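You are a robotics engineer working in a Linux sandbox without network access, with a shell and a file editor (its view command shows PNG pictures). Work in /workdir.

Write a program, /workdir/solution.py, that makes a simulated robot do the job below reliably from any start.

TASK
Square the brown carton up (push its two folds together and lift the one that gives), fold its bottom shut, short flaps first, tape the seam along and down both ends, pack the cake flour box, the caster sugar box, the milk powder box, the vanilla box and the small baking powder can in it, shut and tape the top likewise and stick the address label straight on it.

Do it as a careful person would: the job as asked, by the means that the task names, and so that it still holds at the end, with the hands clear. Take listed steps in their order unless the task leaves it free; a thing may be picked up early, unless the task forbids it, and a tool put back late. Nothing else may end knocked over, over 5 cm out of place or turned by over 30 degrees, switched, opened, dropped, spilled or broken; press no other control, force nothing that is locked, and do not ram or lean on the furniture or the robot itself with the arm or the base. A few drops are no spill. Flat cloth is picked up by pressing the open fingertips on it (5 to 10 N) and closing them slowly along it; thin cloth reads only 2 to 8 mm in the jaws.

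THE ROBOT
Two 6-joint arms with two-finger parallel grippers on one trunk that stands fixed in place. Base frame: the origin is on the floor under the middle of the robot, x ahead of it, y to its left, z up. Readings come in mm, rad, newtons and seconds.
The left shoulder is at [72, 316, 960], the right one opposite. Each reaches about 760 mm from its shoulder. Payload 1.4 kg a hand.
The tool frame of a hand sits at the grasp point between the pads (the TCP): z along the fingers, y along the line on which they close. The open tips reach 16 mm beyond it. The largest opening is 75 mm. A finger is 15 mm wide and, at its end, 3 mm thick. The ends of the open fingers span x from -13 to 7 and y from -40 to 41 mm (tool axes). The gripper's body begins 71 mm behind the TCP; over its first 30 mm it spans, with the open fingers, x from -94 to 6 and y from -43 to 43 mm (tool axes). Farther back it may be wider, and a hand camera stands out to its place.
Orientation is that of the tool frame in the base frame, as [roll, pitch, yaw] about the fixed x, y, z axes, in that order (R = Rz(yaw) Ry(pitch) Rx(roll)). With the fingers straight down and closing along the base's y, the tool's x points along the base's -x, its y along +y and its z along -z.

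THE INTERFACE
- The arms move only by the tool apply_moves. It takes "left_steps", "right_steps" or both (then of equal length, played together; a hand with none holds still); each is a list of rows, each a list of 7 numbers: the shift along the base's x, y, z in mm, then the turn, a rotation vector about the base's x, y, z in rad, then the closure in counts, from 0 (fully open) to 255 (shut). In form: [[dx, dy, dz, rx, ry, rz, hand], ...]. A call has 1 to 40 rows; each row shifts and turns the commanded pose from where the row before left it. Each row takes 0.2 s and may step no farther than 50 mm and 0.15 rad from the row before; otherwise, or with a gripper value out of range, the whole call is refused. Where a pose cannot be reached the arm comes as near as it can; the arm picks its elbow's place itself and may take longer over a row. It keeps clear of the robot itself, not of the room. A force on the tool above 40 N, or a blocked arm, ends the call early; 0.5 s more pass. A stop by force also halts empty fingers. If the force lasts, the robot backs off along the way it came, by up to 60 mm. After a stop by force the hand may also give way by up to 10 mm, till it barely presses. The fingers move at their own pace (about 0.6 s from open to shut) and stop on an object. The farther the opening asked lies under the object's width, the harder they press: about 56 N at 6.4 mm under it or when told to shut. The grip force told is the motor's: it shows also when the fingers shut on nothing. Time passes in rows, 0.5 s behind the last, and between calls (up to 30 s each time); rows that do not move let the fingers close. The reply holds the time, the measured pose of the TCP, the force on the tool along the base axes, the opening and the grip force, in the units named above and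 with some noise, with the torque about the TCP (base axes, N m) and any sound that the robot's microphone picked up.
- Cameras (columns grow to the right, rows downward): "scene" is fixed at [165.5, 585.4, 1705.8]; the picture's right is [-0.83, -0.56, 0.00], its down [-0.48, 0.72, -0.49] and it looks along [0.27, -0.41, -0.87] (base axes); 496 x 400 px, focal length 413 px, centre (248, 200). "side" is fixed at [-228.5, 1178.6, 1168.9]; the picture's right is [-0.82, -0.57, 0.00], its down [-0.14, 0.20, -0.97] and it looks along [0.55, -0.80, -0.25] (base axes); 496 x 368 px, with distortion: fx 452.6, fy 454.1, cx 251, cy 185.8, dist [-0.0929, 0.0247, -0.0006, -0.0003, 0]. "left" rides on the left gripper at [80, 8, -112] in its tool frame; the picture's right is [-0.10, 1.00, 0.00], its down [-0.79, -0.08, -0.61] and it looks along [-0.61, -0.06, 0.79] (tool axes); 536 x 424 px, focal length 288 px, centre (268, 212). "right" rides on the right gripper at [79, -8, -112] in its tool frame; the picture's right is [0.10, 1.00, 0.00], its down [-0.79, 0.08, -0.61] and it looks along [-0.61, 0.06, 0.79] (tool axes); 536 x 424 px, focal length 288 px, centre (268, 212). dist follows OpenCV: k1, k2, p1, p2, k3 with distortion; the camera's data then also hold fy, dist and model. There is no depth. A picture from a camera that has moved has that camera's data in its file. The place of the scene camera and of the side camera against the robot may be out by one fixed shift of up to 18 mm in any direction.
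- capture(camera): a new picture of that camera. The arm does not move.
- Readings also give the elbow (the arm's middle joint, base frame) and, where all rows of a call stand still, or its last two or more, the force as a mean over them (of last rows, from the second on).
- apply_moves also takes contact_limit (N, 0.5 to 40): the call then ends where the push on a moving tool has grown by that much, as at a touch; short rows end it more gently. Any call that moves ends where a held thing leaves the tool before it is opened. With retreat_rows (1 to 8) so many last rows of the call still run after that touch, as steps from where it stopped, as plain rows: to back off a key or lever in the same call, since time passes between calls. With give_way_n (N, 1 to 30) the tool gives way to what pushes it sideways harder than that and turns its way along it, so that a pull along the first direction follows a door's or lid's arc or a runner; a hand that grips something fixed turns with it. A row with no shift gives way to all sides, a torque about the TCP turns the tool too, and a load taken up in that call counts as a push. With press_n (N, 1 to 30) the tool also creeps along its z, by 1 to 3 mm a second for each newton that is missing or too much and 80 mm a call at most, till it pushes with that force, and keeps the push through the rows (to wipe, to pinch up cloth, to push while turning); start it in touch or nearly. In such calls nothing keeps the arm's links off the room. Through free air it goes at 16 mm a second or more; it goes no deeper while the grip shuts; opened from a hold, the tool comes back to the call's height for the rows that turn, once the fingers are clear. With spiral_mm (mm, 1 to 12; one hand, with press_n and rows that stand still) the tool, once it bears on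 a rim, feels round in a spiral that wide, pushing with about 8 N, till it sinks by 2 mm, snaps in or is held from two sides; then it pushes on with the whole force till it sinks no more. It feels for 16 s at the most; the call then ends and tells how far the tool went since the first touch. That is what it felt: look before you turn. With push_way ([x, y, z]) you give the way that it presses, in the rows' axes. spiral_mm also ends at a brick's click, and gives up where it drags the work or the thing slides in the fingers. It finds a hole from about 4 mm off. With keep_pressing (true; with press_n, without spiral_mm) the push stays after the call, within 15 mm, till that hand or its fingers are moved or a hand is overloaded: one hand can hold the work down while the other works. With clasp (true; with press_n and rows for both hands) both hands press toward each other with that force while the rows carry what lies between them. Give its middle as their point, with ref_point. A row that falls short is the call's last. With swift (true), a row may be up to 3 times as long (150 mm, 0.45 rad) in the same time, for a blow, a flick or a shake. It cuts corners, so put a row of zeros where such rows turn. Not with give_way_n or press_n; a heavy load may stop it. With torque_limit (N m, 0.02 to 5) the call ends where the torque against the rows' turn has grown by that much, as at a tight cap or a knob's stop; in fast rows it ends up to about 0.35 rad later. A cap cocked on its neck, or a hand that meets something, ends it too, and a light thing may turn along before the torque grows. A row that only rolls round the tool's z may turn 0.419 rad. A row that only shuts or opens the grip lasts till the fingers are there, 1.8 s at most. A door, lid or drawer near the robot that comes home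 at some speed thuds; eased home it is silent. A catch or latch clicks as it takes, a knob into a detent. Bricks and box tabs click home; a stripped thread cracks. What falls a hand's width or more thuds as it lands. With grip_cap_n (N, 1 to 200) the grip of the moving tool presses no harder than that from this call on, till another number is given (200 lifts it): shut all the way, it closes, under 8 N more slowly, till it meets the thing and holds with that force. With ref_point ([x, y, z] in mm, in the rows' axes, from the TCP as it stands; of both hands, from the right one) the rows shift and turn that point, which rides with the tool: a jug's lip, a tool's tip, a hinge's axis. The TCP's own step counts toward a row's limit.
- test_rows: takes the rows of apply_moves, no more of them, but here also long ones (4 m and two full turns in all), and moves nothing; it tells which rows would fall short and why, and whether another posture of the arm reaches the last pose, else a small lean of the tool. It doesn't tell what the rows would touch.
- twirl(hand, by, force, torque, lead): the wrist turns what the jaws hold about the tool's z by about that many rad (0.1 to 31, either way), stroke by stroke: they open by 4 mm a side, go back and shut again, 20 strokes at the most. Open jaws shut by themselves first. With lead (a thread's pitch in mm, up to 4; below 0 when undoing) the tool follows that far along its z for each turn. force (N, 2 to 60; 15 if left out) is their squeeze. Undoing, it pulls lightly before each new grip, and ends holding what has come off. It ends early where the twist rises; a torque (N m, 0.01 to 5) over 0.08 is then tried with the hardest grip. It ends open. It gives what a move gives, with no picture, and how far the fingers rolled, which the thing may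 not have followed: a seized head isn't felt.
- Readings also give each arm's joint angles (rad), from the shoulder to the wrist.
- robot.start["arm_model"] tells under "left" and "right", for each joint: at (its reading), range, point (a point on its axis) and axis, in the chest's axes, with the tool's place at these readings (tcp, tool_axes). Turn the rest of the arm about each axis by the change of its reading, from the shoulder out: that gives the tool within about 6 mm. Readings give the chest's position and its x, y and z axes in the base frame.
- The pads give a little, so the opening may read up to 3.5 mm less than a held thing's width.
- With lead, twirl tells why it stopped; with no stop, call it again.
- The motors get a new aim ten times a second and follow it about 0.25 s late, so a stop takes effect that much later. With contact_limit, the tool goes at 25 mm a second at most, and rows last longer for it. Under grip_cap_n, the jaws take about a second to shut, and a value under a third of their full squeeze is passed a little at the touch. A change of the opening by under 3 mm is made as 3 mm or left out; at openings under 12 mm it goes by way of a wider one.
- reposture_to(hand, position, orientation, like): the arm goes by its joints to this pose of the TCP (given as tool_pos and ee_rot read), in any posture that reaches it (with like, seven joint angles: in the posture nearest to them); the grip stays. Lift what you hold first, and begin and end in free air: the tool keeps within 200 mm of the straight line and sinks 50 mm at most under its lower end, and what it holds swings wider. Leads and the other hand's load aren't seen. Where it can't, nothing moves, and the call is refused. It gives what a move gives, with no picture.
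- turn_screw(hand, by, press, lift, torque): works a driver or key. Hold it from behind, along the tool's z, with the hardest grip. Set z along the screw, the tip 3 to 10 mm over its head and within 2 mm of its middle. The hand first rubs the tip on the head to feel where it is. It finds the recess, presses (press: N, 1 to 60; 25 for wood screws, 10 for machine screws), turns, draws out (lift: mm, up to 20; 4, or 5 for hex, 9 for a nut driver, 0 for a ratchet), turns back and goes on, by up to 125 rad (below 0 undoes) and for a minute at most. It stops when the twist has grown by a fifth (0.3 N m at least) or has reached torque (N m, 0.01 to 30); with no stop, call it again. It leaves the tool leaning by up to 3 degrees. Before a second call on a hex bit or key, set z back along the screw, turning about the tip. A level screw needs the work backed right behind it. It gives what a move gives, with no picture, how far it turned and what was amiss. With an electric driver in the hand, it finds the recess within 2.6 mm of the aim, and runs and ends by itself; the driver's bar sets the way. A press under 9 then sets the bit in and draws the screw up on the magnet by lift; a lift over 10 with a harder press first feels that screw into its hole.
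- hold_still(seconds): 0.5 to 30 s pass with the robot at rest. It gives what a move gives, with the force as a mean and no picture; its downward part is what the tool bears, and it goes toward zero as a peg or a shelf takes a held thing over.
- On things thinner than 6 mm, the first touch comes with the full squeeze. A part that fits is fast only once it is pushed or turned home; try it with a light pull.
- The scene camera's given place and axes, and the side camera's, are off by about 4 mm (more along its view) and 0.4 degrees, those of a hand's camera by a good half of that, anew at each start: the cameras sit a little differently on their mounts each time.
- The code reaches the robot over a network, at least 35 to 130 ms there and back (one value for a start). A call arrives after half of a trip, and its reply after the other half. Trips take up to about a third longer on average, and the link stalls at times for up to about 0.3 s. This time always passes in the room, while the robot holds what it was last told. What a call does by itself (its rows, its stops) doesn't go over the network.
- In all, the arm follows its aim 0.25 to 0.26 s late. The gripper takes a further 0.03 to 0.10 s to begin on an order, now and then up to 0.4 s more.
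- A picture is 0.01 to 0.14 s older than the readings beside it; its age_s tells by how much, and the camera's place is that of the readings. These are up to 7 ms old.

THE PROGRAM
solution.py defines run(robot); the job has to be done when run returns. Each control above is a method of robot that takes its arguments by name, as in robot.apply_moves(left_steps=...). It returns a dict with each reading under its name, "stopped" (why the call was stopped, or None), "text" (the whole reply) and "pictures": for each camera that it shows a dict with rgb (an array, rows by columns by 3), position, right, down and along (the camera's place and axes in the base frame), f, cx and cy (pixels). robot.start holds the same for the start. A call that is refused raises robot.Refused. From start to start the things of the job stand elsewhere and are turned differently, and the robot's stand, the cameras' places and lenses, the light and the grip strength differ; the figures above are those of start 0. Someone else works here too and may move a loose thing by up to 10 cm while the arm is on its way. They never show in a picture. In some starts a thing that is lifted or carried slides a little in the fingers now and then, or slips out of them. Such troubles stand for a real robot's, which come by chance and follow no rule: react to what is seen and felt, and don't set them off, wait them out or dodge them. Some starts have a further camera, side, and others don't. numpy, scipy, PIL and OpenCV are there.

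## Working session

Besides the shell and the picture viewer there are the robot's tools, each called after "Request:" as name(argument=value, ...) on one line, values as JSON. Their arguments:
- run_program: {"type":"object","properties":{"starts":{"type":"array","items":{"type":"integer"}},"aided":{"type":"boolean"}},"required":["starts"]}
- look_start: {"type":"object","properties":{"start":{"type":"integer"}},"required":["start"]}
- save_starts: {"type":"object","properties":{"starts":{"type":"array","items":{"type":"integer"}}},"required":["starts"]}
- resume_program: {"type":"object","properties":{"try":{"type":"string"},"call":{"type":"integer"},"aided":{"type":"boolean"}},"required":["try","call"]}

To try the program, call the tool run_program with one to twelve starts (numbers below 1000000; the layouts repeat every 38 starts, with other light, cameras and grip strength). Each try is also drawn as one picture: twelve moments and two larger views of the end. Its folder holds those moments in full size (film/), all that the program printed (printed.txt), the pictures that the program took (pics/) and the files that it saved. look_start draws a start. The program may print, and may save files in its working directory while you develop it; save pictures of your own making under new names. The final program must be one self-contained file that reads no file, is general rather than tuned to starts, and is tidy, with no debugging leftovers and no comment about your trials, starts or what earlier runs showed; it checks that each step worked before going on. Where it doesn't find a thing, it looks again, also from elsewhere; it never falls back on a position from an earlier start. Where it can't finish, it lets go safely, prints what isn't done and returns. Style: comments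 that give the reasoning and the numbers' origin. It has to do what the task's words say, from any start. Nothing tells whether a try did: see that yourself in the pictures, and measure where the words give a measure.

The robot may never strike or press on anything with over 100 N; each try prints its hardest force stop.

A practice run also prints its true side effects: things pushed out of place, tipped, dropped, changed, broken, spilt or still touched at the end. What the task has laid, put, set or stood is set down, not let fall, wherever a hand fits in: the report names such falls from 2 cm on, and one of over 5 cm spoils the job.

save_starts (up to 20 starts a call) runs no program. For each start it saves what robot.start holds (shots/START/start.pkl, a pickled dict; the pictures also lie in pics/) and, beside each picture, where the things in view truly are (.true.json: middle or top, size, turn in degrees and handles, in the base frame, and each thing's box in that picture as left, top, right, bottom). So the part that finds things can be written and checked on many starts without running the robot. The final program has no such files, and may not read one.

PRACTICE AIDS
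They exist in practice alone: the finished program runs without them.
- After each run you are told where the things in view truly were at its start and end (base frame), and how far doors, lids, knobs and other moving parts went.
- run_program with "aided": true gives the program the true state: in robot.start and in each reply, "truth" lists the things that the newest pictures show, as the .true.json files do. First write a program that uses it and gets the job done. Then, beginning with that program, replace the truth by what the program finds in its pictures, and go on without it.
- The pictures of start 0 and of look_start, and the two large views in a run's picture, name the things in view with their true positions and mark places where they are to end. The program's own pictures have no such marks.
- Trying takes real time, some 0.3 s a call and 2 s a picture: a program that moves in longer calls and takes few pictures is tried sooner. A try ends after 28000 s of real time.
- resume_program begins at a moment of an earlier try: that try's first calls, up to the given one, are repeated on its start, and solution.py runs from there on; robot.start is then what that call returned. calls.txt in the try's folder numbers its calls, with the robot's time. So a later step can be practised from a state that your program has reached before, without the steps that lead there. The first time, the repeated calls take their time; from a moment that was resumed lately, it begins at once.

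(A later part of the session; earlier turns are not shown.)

```bash
cd /workdir && ls && wc -l src/*.py && cat v/mall.txt | tail -50
```

```text
__pycache__
build.py
ck.py
crop.py
dev.py
ds.py
e1.py
e2.py
e3.py
ed.py
lagf.py
lagfit.py
last.py
lay.py
lg.sh
lint.py
mall.sh
maps.py
maps2.py
mock.py
montage.py
mv.py
old
pics
rec.py
reloc.py
resurvey.py
runs
shots
sol.py
solution.py
src
start0
stub.sh
t1.py
t_turn.py
trk.py
truth.py
v
   216 src/a_base.py
   307 src/b_robot.py
   127 src/b_room.py
   190 src/c_calib.py
   237 src/c_sight.py
   112 src/d_carton.py
    47 src/e_things.py
   101 src/f_poses.py
   252 src/g_job.py
   263 src/h_erect.py
   188 src/i_shut.py
   262 src/j_tape.py
   191 src/k_move.py
   230 src/l_pack.py
   151 src/m_label.py
    58 src/z_run.py
  2932 total
0 e352 from 491,21,80 506,108,80 466,20,110 466,80,120 472,50,115 490,40,75 | low | near SLIDE@ready_for_short_flaps=61 SLIDE@lay_label=0 | 71s
1 e184 from 385,63,102 398,150,81 382,120,120 370,120,105 FAIL pack_goods: there is no place on the table where the arms can do the next step @['pack', 'arrange', 'standing_place', '<genexpr>'] | low | near | 51s
2 e179 from 413,-98,99 399,-11,99 406,-20,105 382,-60,125 442,-40,110 418,-20,80 | low | near SLIDE@crease=63 SLIDE@lay_label=0 | 170s
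3 e286 from 451,-23,93 446,114,93 430,40,120 430,40,120 454,0,110 454,0,80 | low | near SLIDE@crease=46 SLIDE@lay_label=0 | 193s
4 e291 from 478,-29,60 522,48,60 418,40,115 418,-20,130 FAIL shut_top: the right arm cannot reach [ 522. -249.  913.] @['fold_shut', 'bend_short_flap', 'approach', 'travel', 'follow', 'follow'] | low | near | 110s
5 e288 from 450,55,83 461,142,83 418,80,120 430,60,110 430,60,110 442,60,80 | low | near SLIDE@lay_label=0 | 79s
6 e240 from 401,-36,92 391,49,106 406,0,110 406,0,120 454,0,110 454,0,80 | low | near SLIDE@crease=48 SLIDE@lay_label=0 | 101s
7 e232 from 441,61,87 467,158,73 430,60,120 430,60,125 478,40,115 478,60,75 | low | near SLIDE@crease=52 SLIDE@lay_label=0 | 108s
8 e281 from 500,12,80 515,99,80 454,0,110 418,0,120 454,0,110 454,0,80 | low | near SLIDE@crease=36 SLIDE@lay_label=0 | 77s
9 e280 from 460,58,65 497,138,65 430,60,120 430,60,125 478,40,115 478,40,75 | low | near SLIDE@crease=52 SLIDE@lay_label=0 | 78s
10 e334 from 501,-73,90 522,25,76 466,0,115 442,20,115 442,20,115 478,0,75 | low | near SLIDE@lay_label=0 | 93s
11 e232 from 435,64,107 429,145,114 406,40,115 406,40,115 478,40,115 454,40,80 | low | near SLIDE@crease=72 SLIDE@lay_label=12 | 91s
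12 e240 from 455,-48,92 452,5,92 442,-20,110 370,-80,125 478,-60,110 478,-60,75 | low | near SLIDE@crease=109 SLIDE@lay_label=0 | 85s
13 e287 from 502,18,95 494,107,95 454,0,110 394,20,100 394,20,100 442,20,80 | low open_folds=3 | near SLIDE@tape_right_half=48 SLIDE@lay_label=0 | 77s
14 e245 from 435,58,62 431,134,83 394,80,120 394,60,110 478,40,115 478,40,75 | low | near SLIDE@crease=86 SLIDE@lay_label=0 | 102s
15 e233 from 397,73,88 400,162,88 394,80,120 394,80,110 478,40,115 454,40,80 | low open_folds=4 | near SLIDE@crease=93 SLIDE@lay_label=12 | 73s
16 e230 from 414,38,77 434,124,77 394,80,120 394,80,110 406,120,110 406,120,80 | low | near SLIDE@crease=41 act:r|robot=1 SLIDE@lay_label=0 | 90s
17 e281 from 501,49,89 421,171,103 430,60,120 430,80,120 478,40,115 466,60,80 | low | near SLIDE@crease=62 SLIDE@lay_label=12 | 100s
18 e176 from 330,-26,84 384,75,84 406,40,115 406,40,115 442,-40,110 430,-20,80 | low | near SLIDE@crease=87 SLIDE@lay_label=0 | 92s
19 e290 from 438,3,79 455,90,79 430,40,120 430,0,125 454,0,110 466,20,80 | low | near SLIDE@crease=24 SLIDE@lay_label=0 | 73s
20 e176 from 402,99,80 417,162,80 418,60,120 406,60,115 430,40,110 406,60,80 | low | near SLIDE@crease=31 SLIDE@lay_label=0 | 99s
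21 e341 from 507,-16,90 507,73,90 466,20,110 466,100,120 478,0,115 490,0,75 | low | near SLIDE@ready_for_short_flaps=100 SLIDE@lay_label=0 | 79s
22 e220 from 375,-4,98 415,96,84 370,40,115 370,40,105 394,-60,110 370,-40,80 | low | near SLIDE@crease=102 SLIDE@lay_label=0 | 79s
23 e287 from 450,113,90 450,202,90 418,60,120 442,80,115 442,80,115 442,80,80 | low | near SLIDE@lay_label=0 | 75s
24 e228 from 406,1,78 440,51,78 406,20,115 382,-40,125 442,-60,110 442,-60,75 | low | near SLIDE@crease=63 SLIDE@lay_label=0 | 106s
25 e230 from 431,24,65 459,84,72 442,0,110 406,20,110 454,0,110 442,0,80 | low | near SLIDE@crease=52 SLIDE@lay_label=0 | 90s
26 e328 from 480,20,72 552,80,72 454,20,115 454,80,115 454,80,115 478,60,75 | low | near SLIDE@lay_label=0 | 122s
27 e242 from 428,141,63 478,191,77 418,80,120 418,80,120 478,40,115 442,60,80 | low | near SLIDE@crease=72 SLIDE@lay_label=12 | 95s
28 e245 from 425,22,90 425,111,90 418,40,115 406,40,115 478,40,115 478,40,75 | low | near go:r|board=1 SLIDE@crease=72 SLIDE@lay_label=0 | 86s
29 e236 from 394,58,87 484,157,80 442,40,115 430,40,120 478,40,115 478,40,75 | low | near SLIDE@crease=48 SLIDE@lay_label=0 | 97s
30 e280 from 443,-105,70 474,-22,70 454,-20,115 418,0,120 478,-20,110 478,-20,75 | low | near SLIDE@crease=63 SLIDE@lay_label=0 | 102s
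31 e174 from 403,-55,109 407,58,88 394,20,110 370,-20,105 418,-60,110 406,-60,80 | low | near SLIDE@crease=62 SLIDE@lay_label=0 | 95s
32 e278 from 494,5,104 548,91,104 454,0,110 418,40,110 418,40,110 430,40,80 | low | near SLIDE@lay_label=0 | 92s
33 e237 from 393,139,76 408,168,90 394,80,120 394,80,110 442,80,115 418,80,80 | low | near SLIDE@crease=48 SLIDE@lay_label=12 | 97s
34 e334 from 533,100,79 520,163,79 454,40,115 466,120,115 475,60,115 478,60,75 | low | near SLIDE@ready_for_short_flaps=40 SLIDE@lay_label=0 | 96s
35 e213 from 438,-63,91 437,26,91 406,20,115 394,20,115 430,-20,110 406,-20,80 | low | near go:r|board=1 SLIDE@crease=53 SLIDE@lay_label=0 | 87s
36 e293 from 426,20,92 423,109,92 430,60,120 418,80,105 418,80,105 418,80,80 | low | near SLIDE@lay_label=12 | 56s
37 e339 from 534,61,93 483,154,114 466,20,110 466,120,115 478,40,115 490,40,75 | low | near SLIDE@ready_for_short_flaps=80 SLIDE@lay_label=0 | 98s
```

```bash
cd /workdir && cat src/a_base.py src/b_robot.py
```

```text
import re
from contextlib import suppress
from copy import copy
from functools import cached_property
from itertools import product

import cv2
import numpy as np
from scipy.linalg import block_diag
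from scipy.sparse.csgraph import dijkstra
from scipy.spatial.distance import cdist
from scipy.spatial.transform import Rotation

# ----------------------------------------------------------------------------------------------
# Geometry. Lengths in mm; a pose is (point, rotation matrix) in the base frame.
# ----------------------------------------------------------------------------------------------
X, Y, Z = np.eye(3)
LEFT, RIGHT = "left", "right"
SIDE = {LEFT: 1, RIGHT: -1}
OTHER = {LEFT: RIGHT, RIGHT: LEFT}


class Trouble(Exception):
    """A step could not be brought about; the message says which."""


def require(good, otherwise):
    if not good:
        raise Trouble(otherwise)


def vec(*values):
    return np.array(values, float)


def unit(v):
    return np.asarray(v, float) / np.linalg.norm(v)


def sind(degrees):
    return np.sin(np.radians(degrees))


def cosd(degrees):
    return np.cos(np.radians(degrees))


def azimuth(v):
    return np.degrees(np.arctan2(v[1], v[0]))


def turned(rotvec):
    return cv2.Rodrigues(np.asarray(rotvec, float))[0]


def rot(axis, degrees):
    return turned(unit(axis) * np.radians(degrees))


def rotvec(R):
    return Rotation.from_matrix(R).as_rotvec()


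def cross(a, b):
    return vec(a[1] * b[2] - a[2] * b[1], a[2] * b[0] - a[0] * b[2], a[0] * b[1] - a[1] * b[0])


def frame(z, x=None, y=None):
    """Axes with z as given, and x (or y) as near to the given direction as it can be."""
    z = unit(z)
    if y is None:
        y = cross(z, x)
    x = unit(cross(y, z))
    return np.column_stack([x, cross(z, x), z])


# ----------------------------------------------------------------------------------------------
# The arms. robot.start["arm_model"], turned back to all joints at zero, gives these figures.
# ----------------------------------------------------------------------------------------------
JOINT_RANGE = np.array([[-2.583, 3.019], [-1.536, 2.059], [0.035, 3.054],
                        [-1.536, 1.536], [0.035, 3.107], [-2.059, 2.059]])
UPPER_ARM, FOREARM, FOREARM_KINK, WRIST_LINK = 264.0, np.hypot(245, 60), np.arctan2(60, 245), 74.0
WRIST_TO_TCP = vec(44, 0, 166.3)
JOINT_LEVER = vec(400, 400, 330, 230, 170, 110)    # about how far a radian of each joint moves the hand


def chain(hand, q):
    """Tool pose at joint angles q, and a point on each joint's axis with that axis."""
    s = SIDE[hand]
    out, across = vec(np.cos(q[0]), -s * np.sin(q[0]), 0), vec(s * np.sin(q[0]), np.cos(q[0]), 0)

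    def leaning(angle):
        return out * np.sin(angle) + Z * np.cos(angle)

    foot = vec(60, 300 * s, 960)
    shoulder = foot + 20 * out
    elbow = shoulder + UPPER_ARM * leaning(q[1])
    knuckle = elbow + FOREARM * leaning(q[1] + q[2] - FOREARM_KINK)
    link, normal = leaning(q[1] + q[2] + q[3]), leaning(q[1] + q[2] + q[3] + np.pi / 2)
    wrist = knuckle + WRIST_LINK * link
    z = link * np.sin(q[4]) - s * across * np.cos(q[4])
    x = normal * np.cos(q[5]) - s * cross(z, normal) * np.sin(q[5])
    R = np.column_stack([x, cross(z, x), z])
    points = np.array([foot, shoulder, elbow, knuckle, wrist, wrist])
    axes = np.array([-s * Z, across, across, across, -s * normal, -s * z])
    return wrist + R @ WRIST_TO_TCP, R, points, axes


def pose_at(hand, q):
    return chain(hand, q)[:2]


def joints_for(hand, p, R, offset=0.0):
    """Joint angles for a tool pose, and the room (rad) from their readings to the nearest limit; < 0: no reach."""
    s = SIDE[hand]
    wrist = p - R @ WRIST_TO_TCP - vec(60, 300 * s, 960)
    azimuth = np.arctan2(wrist[1], wrist[0])
    out = vec(np.cos(azimuth), np.sin(azimuth), 0)
    z = R[:, 2]
    pitch = np.arctan2(z @ out, z[2])
    if pitch < -1:
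        pitch += 2 * np.pi
    normal = out * np.cos(pitch) - Z * np.sin(pitch)
    r, h = wrist @ out - 20 - WRIST_LINK * np.sin(pitch), wrist[2] - WRIST_LINK * np.cos(pitch)
    span = np.hypot(r, h)
    bend = np.arccos(np.clip((span ** 2 - UPPER_ARM ** 2 - FOREARM ** 2) / (2 * UPPER_ARM * FOREARM), -1, 1))
    q2 = np.arctan2(r, h) - np.arctan2(FOREARM * np.sin(bend), UPPER_ARM + FOREARM * np.cos(bend))
    q3 = bend + FOREARM_KINK
    q = vec(-s * azimuth, q2, q3, pitch - q2 - q3, np.arccos(np.clip(-s * (z @ cross(Z, out)), -1, 1)),
            -s * np.arctan2(-(R[:, 1] @ normal), R[:, 0] @ normal))
    # The last 8 mm before the arm is stretched straight count as out of reach.
    stretch = (UPPER_ARM + FOREARM - 8 - span) / 100
    return q, min((q - offset - JOINT_RANGE[:, 0]).min(), (JOINT_RANGE[:, 1] - q + offset).min(), stretch)


def torques(hand, q, force, at):
    """Joint torques (N m) from a force (N) at a point given in tool axes."""
    p, R, points, axes = chain(hand, q)
    return np.einsum("ij,ij->i", np.cross((p + R @ at - points) / 1000, force), axes)


def own_weight(hand, q):
    """Joint torques (N m) from the links' weight; the masses (kg) are those usual for such an arm."""
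    p, R, points, axes = chain(hand, q)
    links = [(1.24, (points[1] + points[2]) / 2), (0.85, (points[2] + points[3]) / 2),
             (0.46, 0.2 * points[3] + 0.8 * points[4]), (0.35, points[4] + 35 * R[:, 2]),
             (0.70, p + R @ vec(-40, 0, -85))]
    total = np.zeros(6)
    for k, (mass, centre) in enumerate(links):
        lever = (centre - points[:k + 2]) / 1000
        total[:k + 2] += 9.81 * mass * (lever[:, 0] * axes[:k + 2, 1] - lever[:, 1] * axes[:k + 2, 0])
    return total


class View:
    """A hand's picture, without the rows that its gripper fills, and the pose of its camera (axes: right, down, along)."""

    def __init__(self, picture):
        self.rgb = np.array(picture["rgb"][:296])
        self.p = vec(*picture["position"])
        self.R = Rotation.from_matrix(np.array([picture["right"], picture["down"], picture["along"]]).T).as_matrix()
        self.f = picture["f"]
        # Pixel centres lie at whole numbers here, half a pixel off the camera's own count.
        self.centre = vec(picture["cx"], picture["cy"]) - 0.5
        self.free = np.ones(self.rgb.shape[:2], bool)
        self.colour_maps = {}

    def project(self, points):
        local = (np.asarray(points) - self.p) @ self.R
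        return self.centre + self.f * local[..., :2] / np.maximum(local[..., 2:], 1.0)

    def rays(self, pixels):
        flat = (np.asarray(pixels, float) - self.centre) / self.f
        return np.concatenate([flat, np.ones(flat.shape[:-1] + (1,))], -1) @ self.R.T

    def shows(self, pixels):
        u, v = np.moveaxis(np.round(pixels).astype(int), -1, 0)
        rows, columns = self.free.shape
        inside = (u > 2) & (u < columns - 3) & (v > 2) & (v < rows - 3)
        return inside & self.free[v * inside, u * inside]

    @cached_property
    def gradients(self):
        """Slopes to the right and downward, of log brightness and two colour contrasts: free of the exposure."""
        logs = np.log(cv2.GaussianBlur(self.rgb.astype(np.float32), (0, 0), 0.6) + 20)
        planes = logs @ np.float32([[1 / 3, 1, 0], [1 / 3, -1, 1], [1 / 3, 0, -1]])
        return [cv2.Scharr(planes, -1, *way, scale=1 / 32) * self.free[..., None] for way in ((1, 0), (0, 1))]

    def gradients_at(self, pixels):
        return np.concatenate([cv2.remap(g, np.float32(pixels), None, cv2.INTER_LINEAR) for g in self.gradients], -1)

    @cached_property
    def edge_maps(self):
        """For eight directions, at half size: the strongest such edge within 4 pixels, less what is usual there."""
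        maps, gradients = [], np.concatenate([cv2.blur(g, (2, 2)) for g in self.gradients], -1)
        for angle in np.arange(8) * np.pi / 8:
            near = cv2.dilate(edge_strength(gradients, np.float32([-np.sin(angle), np.cos(angle)])), np.ones((6, 6)))
            near = cv2.GaussianBlur(near, (0, 0), 1.5)[::2, ::2]
            maps.append(np.pad((near - cv2.blur(near, (21, 21))) * self.free[::2, ::2], 1))
        return np.array(maps)

    def half_size(self, pixels):
        """Rows and columns in the maps, which are of half the size and have a border of zeros."""
        last = (vec(*self.free.shape[::-1]) + 1) // 2 + 1
        return tuple(np.moveaxis(np.clip(pixels / 2 + 1.5, 0, last).astype(int), -1, 0)[::-1])

    def near_edges(self, pixels, directions):
        return self.edge_maps[(np.round(directions * 8 / np.pi).astype(int) % 8, *self.half_size(pixels))]

    def coloured(self, pixels, hue, saturation):
        """How much more of a colour there is at these pixels than all round them. Colour casts shift hues by 12 degrees."""
        if hue not in self.colour_maps:
            h, s, v = np.moveaxis(cv2.cvtColor(self.rgb.astype(np.float32) / 255, cv2.COLOR_RGB2HSV), -1, 0)
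            like = (np.abs((h - hue + 180) % 360 - 180) < 18) * np.clip((s - saturation) / 0.15, 0, 1) * (v > 0.15) * self.free
            self.colour_maps[hue] = np.pad((cv2.blur(like, (5, 5)) - cv2.blur(like, (121, 121)))[::2, ::2], 1)
        return self.colour_maps[hue][self.half_size(pixels)]
# ----------------------------------------------------------------------------------------------
# Moving the soft arms to true poses.
# ----------------------------------------------------------------------------------------------
# A joint comes to rest this far behind its command, and farther for each N m that it bears; and it
# sags by so much whichever way it came (rad, fitted to some 400 free moves).
FRICTION_LAG, LAG_BY_LOAD = np.radians([[0.39, 0.52, 0.31, 0.74, 0.65, 0.74], [0, 0.07, 0.13, 0.33, 0.6, 0.5]])
JOINT_SAG = np.radians([0, 0.13, 0.2, 0.1, 0, 0])
# Motor torque for each radian of lag (N m), from the lag under known loads.
STIFFNESS = vec(80, 80, 80, 10, 10, 10)
# Give of the gears between a motor and its link (rad for each N m), from bundle-adjusted pictures.
GEAR_GIVE = np.radians([0.04, 0.04, 0.04, 0.35, 0.8, 0.5])
OPEN, SHUT = 0, 255


def jaws(width):
    """The closure in counts for an opening in mm."""
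    return int(round(255 * (1 - np.clip(width, 0, 75) / 75)))


class Arm:
    """What is known of one arm: how its true joints differ from the read ones, and its command."""

    def __init__(self, hand, reading):
        self.hand = hand
        self.offset = np.zeros(6)    # true minus read joint angles, found from pictures
        self.give = GEAR_GIVE.copy()
        self.mount = np.zeros(6)     # error of the camera's stated place (mm) and turn (rad), tool axes
        self.bias = np.zeros(6)      # lag that friction and load don't explain, learnt at the place of work
        self.way = np.zeros(6)       # the direction in which each joint moved last
        self.load = (0.0, np.zeros(3))    # weight (N) in the hand and its centre in tool axes
        self.held = None             # its shape, as balls in tool axes
        self.push = np.zeros(3)      # force (N) that it is to exert
        self.touch = vec(-3, 0, 16)  # the point, in tool axes, with which it does so
        self.grip = jaws(reading[hand + "_grip_width"])
        self.read(reading)
        self.command = self.read_pose
        self.astray = False          # whether the robot has changed the command to one that it does not tell
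        self.aim = self.pose()

    def read(self, reading):
        h = self.hand
        self.read_pose = (vec(*reading[h + "_tool_pos"]), Rotation.from_euler("xyz", reading[h + "_ee_rot"]).as_matrix())
        self.q = joints_for(h, *self.read_pose)[0]
        self.force = vec(*reading.get(h + "_mean force", reading[h + "_contact_force"]))
        self.width = reading[h + "_grip_width"]

    def load_torque(self, q):
        return torques(self.hand, q, -self.load[0] * Z, self.load[1]) - torques(self.hand, q, self.push, self.touch)

    def true_minus_read(self, q):
        return self.offset + self.give * (own_weight(self.hand, q) + self.load_torque(q))

    def pose(self):
        """The true pose of the tool."""
        return pose_at(self.hand, self.q + self.true_minus_read(self.q))

    def point(self, in_tool):
        p, R = self.pose()
        return p + R @ in_tool

    def reading_for(self, pose):
        """The joint readings at which the tool truly has this pose."""
        q = joints_for(self.hand, *pose)[0]
        return q - self.true_minus_read(q)

    def room(self, pose):
        return joints_for(self.hand, *pose[:2], self.offset)[1]

    def balls(self, q=None):
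        return arm_balls(self.hand, joints_for(self.hand, *self.aim)[0] if q is None else q, self.width, self.held)

    def command_for(self, q):
        """The pose to command for these joint readings."""
        load = self.load_torque(q)
        friction = FRICTION_LAG + LAG_BY_LOAD * np.abs(own_weight(self.hand, q) + load)
        q = q + self.bias + self.way * friction - JOINT_SAG - load / STIFFNESS
        return pose_at(self.hand, np.clip(q, *(JOINT_RANGE + [0.01, -0.01]).T))


def row(a, b):
    """The row that leads from one command (point, axes, closure) to the next."""
    return [*map(float, b[0] - a[0]), *map(float, rotvec(b[1] @ a[1].T)), int(round(b[2]))]


def between(a, b, t):
    return a[0] + (b[0] - a[0]) * t, turned(rotvec(b[1] @ a[1].T) * t) @ a[1]


def distance(a, b):
    return max(np.linalg.norm(a[0] - b[0]), 250 * np.linalg.norm(rotvec(a[1] @ b[1].T)))


def spaced(way, count=None):
    """Evenly spaced postures along a way through joint space, some 30 mm apart unless a count is given."""
    gone = np.r_[0, np.cumsum(np.linalg.norm(np.diff(way, axis=0) * JOINT_LEVER, axis=1) + 1e-6)]
    at = np.linspace(0, gone[-1], 1 + (count or int(gone[-1] / 30) + 1))[1:]
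    return np.column_stack([np.interp(at, gone, joint) for joint in np.transpose(way)])


class Robot:
    """Both arms, moved along true poses."""

    def __init__(self, link):
        self.link = link
        self.arm = {hand: Arm(hand, link.start) for hand in SIDE}
        self.reading = link.start
        self.room = Room()
        self.heard = ""

    def call(self, control, **arguments):
        try:
            self.reading = control(**arguments)
        except self.link.Refused as refusal:
            for arm in self.arm.values():
                arm.aim = arm.pose()
            raise Trouble(f"the robot refused a move ({refusal})") from None
        for arm in self.arm.values():
            arm.read(self.reading)
        self.heard += "".join(re.findall("heard:.*", self.reading["text"]))

    def send(self, commands, **options):
        """Play up to 40 commands, each a row, for one hand or both."""
        rows = {hand + "_steps": list(map(row, [self.arm[hand].command, *steps], steps)) for hand, steps in commands.items()}
        self.call(self.link.apply_moves, **rows, **options)
        stopped, short = self.reading["stopped"], re.search(r"out of reach.*?row (\d+)", self.reading["text"])
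        for hand, steps in commands.items():
            arm = self.arm[hand]
            if short:
                # The command then ends somewhere within the row that fell short.
                last = int(short[1])
                arm.command, arm.aim, arm.astray = between(*[arm.command, *steps][last - 1:last + 1], 0.5), arm.pose(), True
            else:
                arm.command = steps[-1][:2]
            arm.grip = steps[-1][2]
        for arm in self.arm.values() if stopped else ():
            # The robot has then set both commands to the poses that it measured.
            arm.command, arm.aim, arm.push, arm.astray = arm.read_pose, arm.pose(), 0 * Z, True
        require(not stopped and not short, stopped or "a move fell short")

    def restate(self, arm):
        """Rows only add to the command; to know it again, give it outright, for the place where the hand is."""
        p, R = arm.command_for(arm.reading_for(arm.aim))
        self.call(self.link.reposture_to, hand=arm.hand, position=p.tolist(),
                  orientation=Rotation.from_matrix(R).as_euler("xyz").tolist(), like=list(self.reading[arm.hand + "_joint angles"]))
        arm.command, arm.astray = (p, R), False

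    def follow(self, paths, speed=150.0, wait=0, **options):
        """Lead the hands through their lists of waypoints (of equal length) in straight lines.

        A waypoint is a pose, to which the force that the hand is to exert and then its closure may
        be added. speed is in mm/s, a radian of turn counting as 250 mm. wait rows stand still at the end.
        """
        points = {hand: [] for hand in paths}
        last = {hand: (*self.arm[hand].aim, self.arm[hand].push, self.arm[hand].grip) for hand in paths}
        for step in zip(*paths.values()):
            far = max(distance(point, last[hand]) for hand, point in zip(paths, step))
            count = max(1, int(np.ceil(far / min(0.2 * speed, 32.0) - 0.1)))
            for hand, point in zip(paths, step):
                a, b = last[hand], (*point, *last[hand][len(point):])
                points[hand] += [(*between(a, b, t), a[2] + (b[2] - a[2]) * t, a[3] + (b[3] - a[3]) * t)
                                 for t in np.arange(1, count + 1) / count]
                last[hand] = b
        for hand in paths:
            for point in points[hand]:
                if self.arm[hand].room(point[:2]) < -0.03:
                    raise Trouble(f"the {hand} arm cannot reach {np.round(point[0])}")
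        commands = {}
        for hand in paths:
            arm = self.arm[hand]
            turning_point = arm.reading_for(arm.aim)
            commands[hand] = []
            for p, R, push, grip in points[hand] + points[hand][-1:] * wait:
                arm.aim, arm.push = (p, R), push
                q = arm.reading_for(arm.aim)
                # The allowance for friction swings over as a joint turns back, within 0.4 degrees.
                arm.way = np.clip(arm.way + (q - turning_point) / 0.0035, -1, 1)
                turning_point = q
                commands[hand].append((*arm.command_for(q), grip))
        self.play(commands, **options)

    def play(self, commands, **options):
        """Send commanded poses (and closures), splitting steps over the limits of 50 mm and 0.15 rad."""
        steps = {hand: [self.arm[hand].command] for hand in commands}
        for ends in zip(*commands.values()):
            starts = [steps[hand][-1] for hand in commands]
            parts = int(max(max(np.linalg.norm(b[0] - a[0]) / 49, np.linalg.norm(rotvec(b[1] @ a[1].T)) / 0.148)
                            for a, b in zip(starts, ends))) + 1
            for hand, a, b in zip(commands, starts, ends):
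                steps[hand] += [(*between(a, b, (k + 1) / parts), (*b, self.arm[hand].grip)[2]) for k in range(parts)]
        for first in range(1, max(map(len, steps.values())), 40):
            self.send({hand: steps[hand][first:first + 40] for hand in steps}, **options)

    def lead(self, hand, *waypoints, **options):
        self.follow({hand: waypoints}, **options)

    def lead_both(self, *stages, **options):
        """Each stage holds a waypoint for either hand."""
        self.follow({hand: [stage[hand] for stage in stages] for hand in SIDE}, **options)

    def shift(self, hand, by, **options):
        self.lead(hand, shifted(self.arm[hand].aim, by), **options)

    def swing(self, goals, **options):
        """Turn all joints evenly to the goals, which keeps them within their ranges."""
        ways = {hand: np.linspace(*(joints_for(hand, *end)[0] for end in (self.arm[hand].aim, goal)), 7)[1:]
                for hand, goal in goals.items()}
        self.follow({hand: [pose_at(hand, q) for q in way] for hand, way in ways.items()}, **options)

    def travel(self, goals, speed=220.0, **options):
        """Take hands to their goals by free ways: together if they stay apart, else one after the other."""
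        goals = {hand: goal for hand, goal in goals.items() if distance(goal, self.arm[hand].aim) > 0.5}
        for hand in goals:
            self.arm[hand].bias = np.zeros(6)
        if len(goals) == 2:
            ways = {hand: self.room.route(self.arm[hand], goal, None) for hand, goal in goals.items()}
            count = max(len(spaced(way)) for way in ways.values())
            ways = {hand: spaced(way, count) for hand, way in ways.items()}
            apart = [apartness(self.arm[LEFT].balls(a), self.arm[RIGHT].balls(b)) for a, b in zip(ways[LEFT], ways[RIGHT])]
            if min(apart) >= min(35, apart[0] - 2, apart[-1] - 2):
                return self.follow({hand: [pose_at(hand, q) for q in way] for hand, way in ways.items()}, speed, **options)
        # The hand whose goal lies farther from the other hand goes first.
        for hand in sorted(goals, key=lambda h: -apartness(self.arm[h].balls(joints_for(h, *goals[h][:2])[0]), self.arm[OTHER[h]].balls())):
            way = spaced(self.room.route(self.arm[hand], goals[hand], self.arm[OTHER[hand]].balls()))
            self.follow({hand: [pose_at(hand, q) for q in way]}, speed, **options)

    def settle(self, *hands, within=1.5, tries=3):
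        """In free air: nudge the joints that friction has left off their aim."""
        for _ in range(tries):
            commands = {}
            for hand in hands:
                arm = self.arm[hand]
                p, R = arm.pose()
                if max(np.linalg.norm(p - arm.aim[0]), 120 * np.linalg.norm(rotvec(R @ arm.aim[1].T))) < within:
                    continue
                q = arm.reading_for(arm.aim)
                error = q - arm.q
                off = np.abs(error) > np.radians([0.1, 0.12, 0.12, 0.25, 0.25, 0.4])
                onward = off & (error * arm.way > 0)
                arm.bias = np.clip(arm.bias + np.where(onward, 0.9 * error, 0.4 * error * off), -0.04, 0.04)
                arm.way = np.where(off & ~onward, 0.8 * np.sign(error), arm.way)
                commands[hand] = [arm.command_for(q)] * 2
            if not commands:
                return
            self.play(commands)

    def catch_up(self, hands, axes, within=3.0):
        """Under load the hands trail their aims: aim beyond by what is still missing along these axes."""
        arms = [self.arm[hand] for hand in hands]
        goals = [arm.aim[0] + arm.aim[1] @ arm.touch for arm in arms]
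        for _ in range(2):
            missing = np.array([(goal - arm.point(arm.touch)) * axes for goal, arm in zip(goals, arms)])
            if np.linalg.norm(missing, axis=1).max() > within:
                self.follow({arm.hand: [shifted(arm.aim, by)] for arm, by in zip(arms, np.clip(0.8 * missing, -12, 12))}, speed=30, wait=2)

    def relax(self):
        """Both hands at once stop pushing and stay where they are; one alone would let the other lunge."""
        self.lead_both({hand: (*arm.pose(), 0 * Z) for hand, arm in self.arm.items()}, speed=40, wait=1)

    def grip(self, closures, wait=2, **options):
        for hand, closure in closures.items():
            self.arm[hand].grip = closure
        self.play({hand: [self.arm[hand].command] * wait for hand in closures}, **options)

    def pause(self, seconds):
        self.link.hold_still(seconds=seconds)

    def look(self, hand):
        """A picture from a hand's camera, placed by the arm's true pose."""
        arm = self.arm[hand]
        view = View(self.link.capture(camera=hand)["pictures"][hand])
        p, R = arm.read_pose
        view.hand, view.q, view.torque = hand, arm.q, own_weight(hand, arm.q) + arm.load_torque(arm.q)
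        view.on_tool = R.T @ (view.p - p), R.T @ view.R
        place(view, arm)
        other = self.arm[OTHER[hand]]
        view.free = clear_of_fingers(view.rgb.shape[:2], arm.width) & clear_of(view, other.balls() + [0, 0, 0, 14])
        if arm.held is not None:
            view.free &= clear_of(view, carried(arm.held, *arm.pose()))
        return view


def place(view, arm, play=0.0):
    """Set a hand picture's pose from its joint readings; play is an extra turn of each joint."""
    p, R = pose_at(view.hand, view.q + arm.offset + arm.give * view.torque + play)
    view.p = p + R @ (view.on_tool[0] + arm.mount[:3])
    view.R = R @ turned(arm.mount[3:]) @ view.on_tool[1]
    # How far the camera may yet be shifted and turned: by the joints' play, and by 1 mm and 0.1 degrees more.
    by_play = camera_slopes(view)[0] * PLAY_SPREAD
    view.doubt = by_play @ by_play.T + np.diag(np.repeat([1, np.radians(0.1)], 3) ** 2)


def clear_of_fingers(shape, width):
    """Where a hand's picture is not hidden by its own gripper (outlines read off such pictures)."""
    hidden = np.zeros(shape, np.uint8)
    inward = 2.0 * (75 - width) / 2
    for side in (-1, 1):
        outline = [(76 - inward, 156), (58 - inward, 172), (58 - 1.3 * inward, 300), (250 - 2.2 * inward, 300)]
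        cv2.fillConvexPoly(hidden, np.int32([(268 + side * u, v) for u, v in outline]), 1)
    return hidden == 0


def clear_of(view, balls):
    hidden = np.zeros(view.free.shape, np.uint8)
    for pixel, depth, radius in zip(view.project(balls[:, :3]), (balls[:, :3] - view.p) @ view.R[:, 2], balls[:, 3]):
        if depth > radius + 20:
            cv2.circle(hidden, np.int32(pixel).tolist(), int(1.15 * view.f * radius / depth), 1, -1)
    return hidden == 0
```

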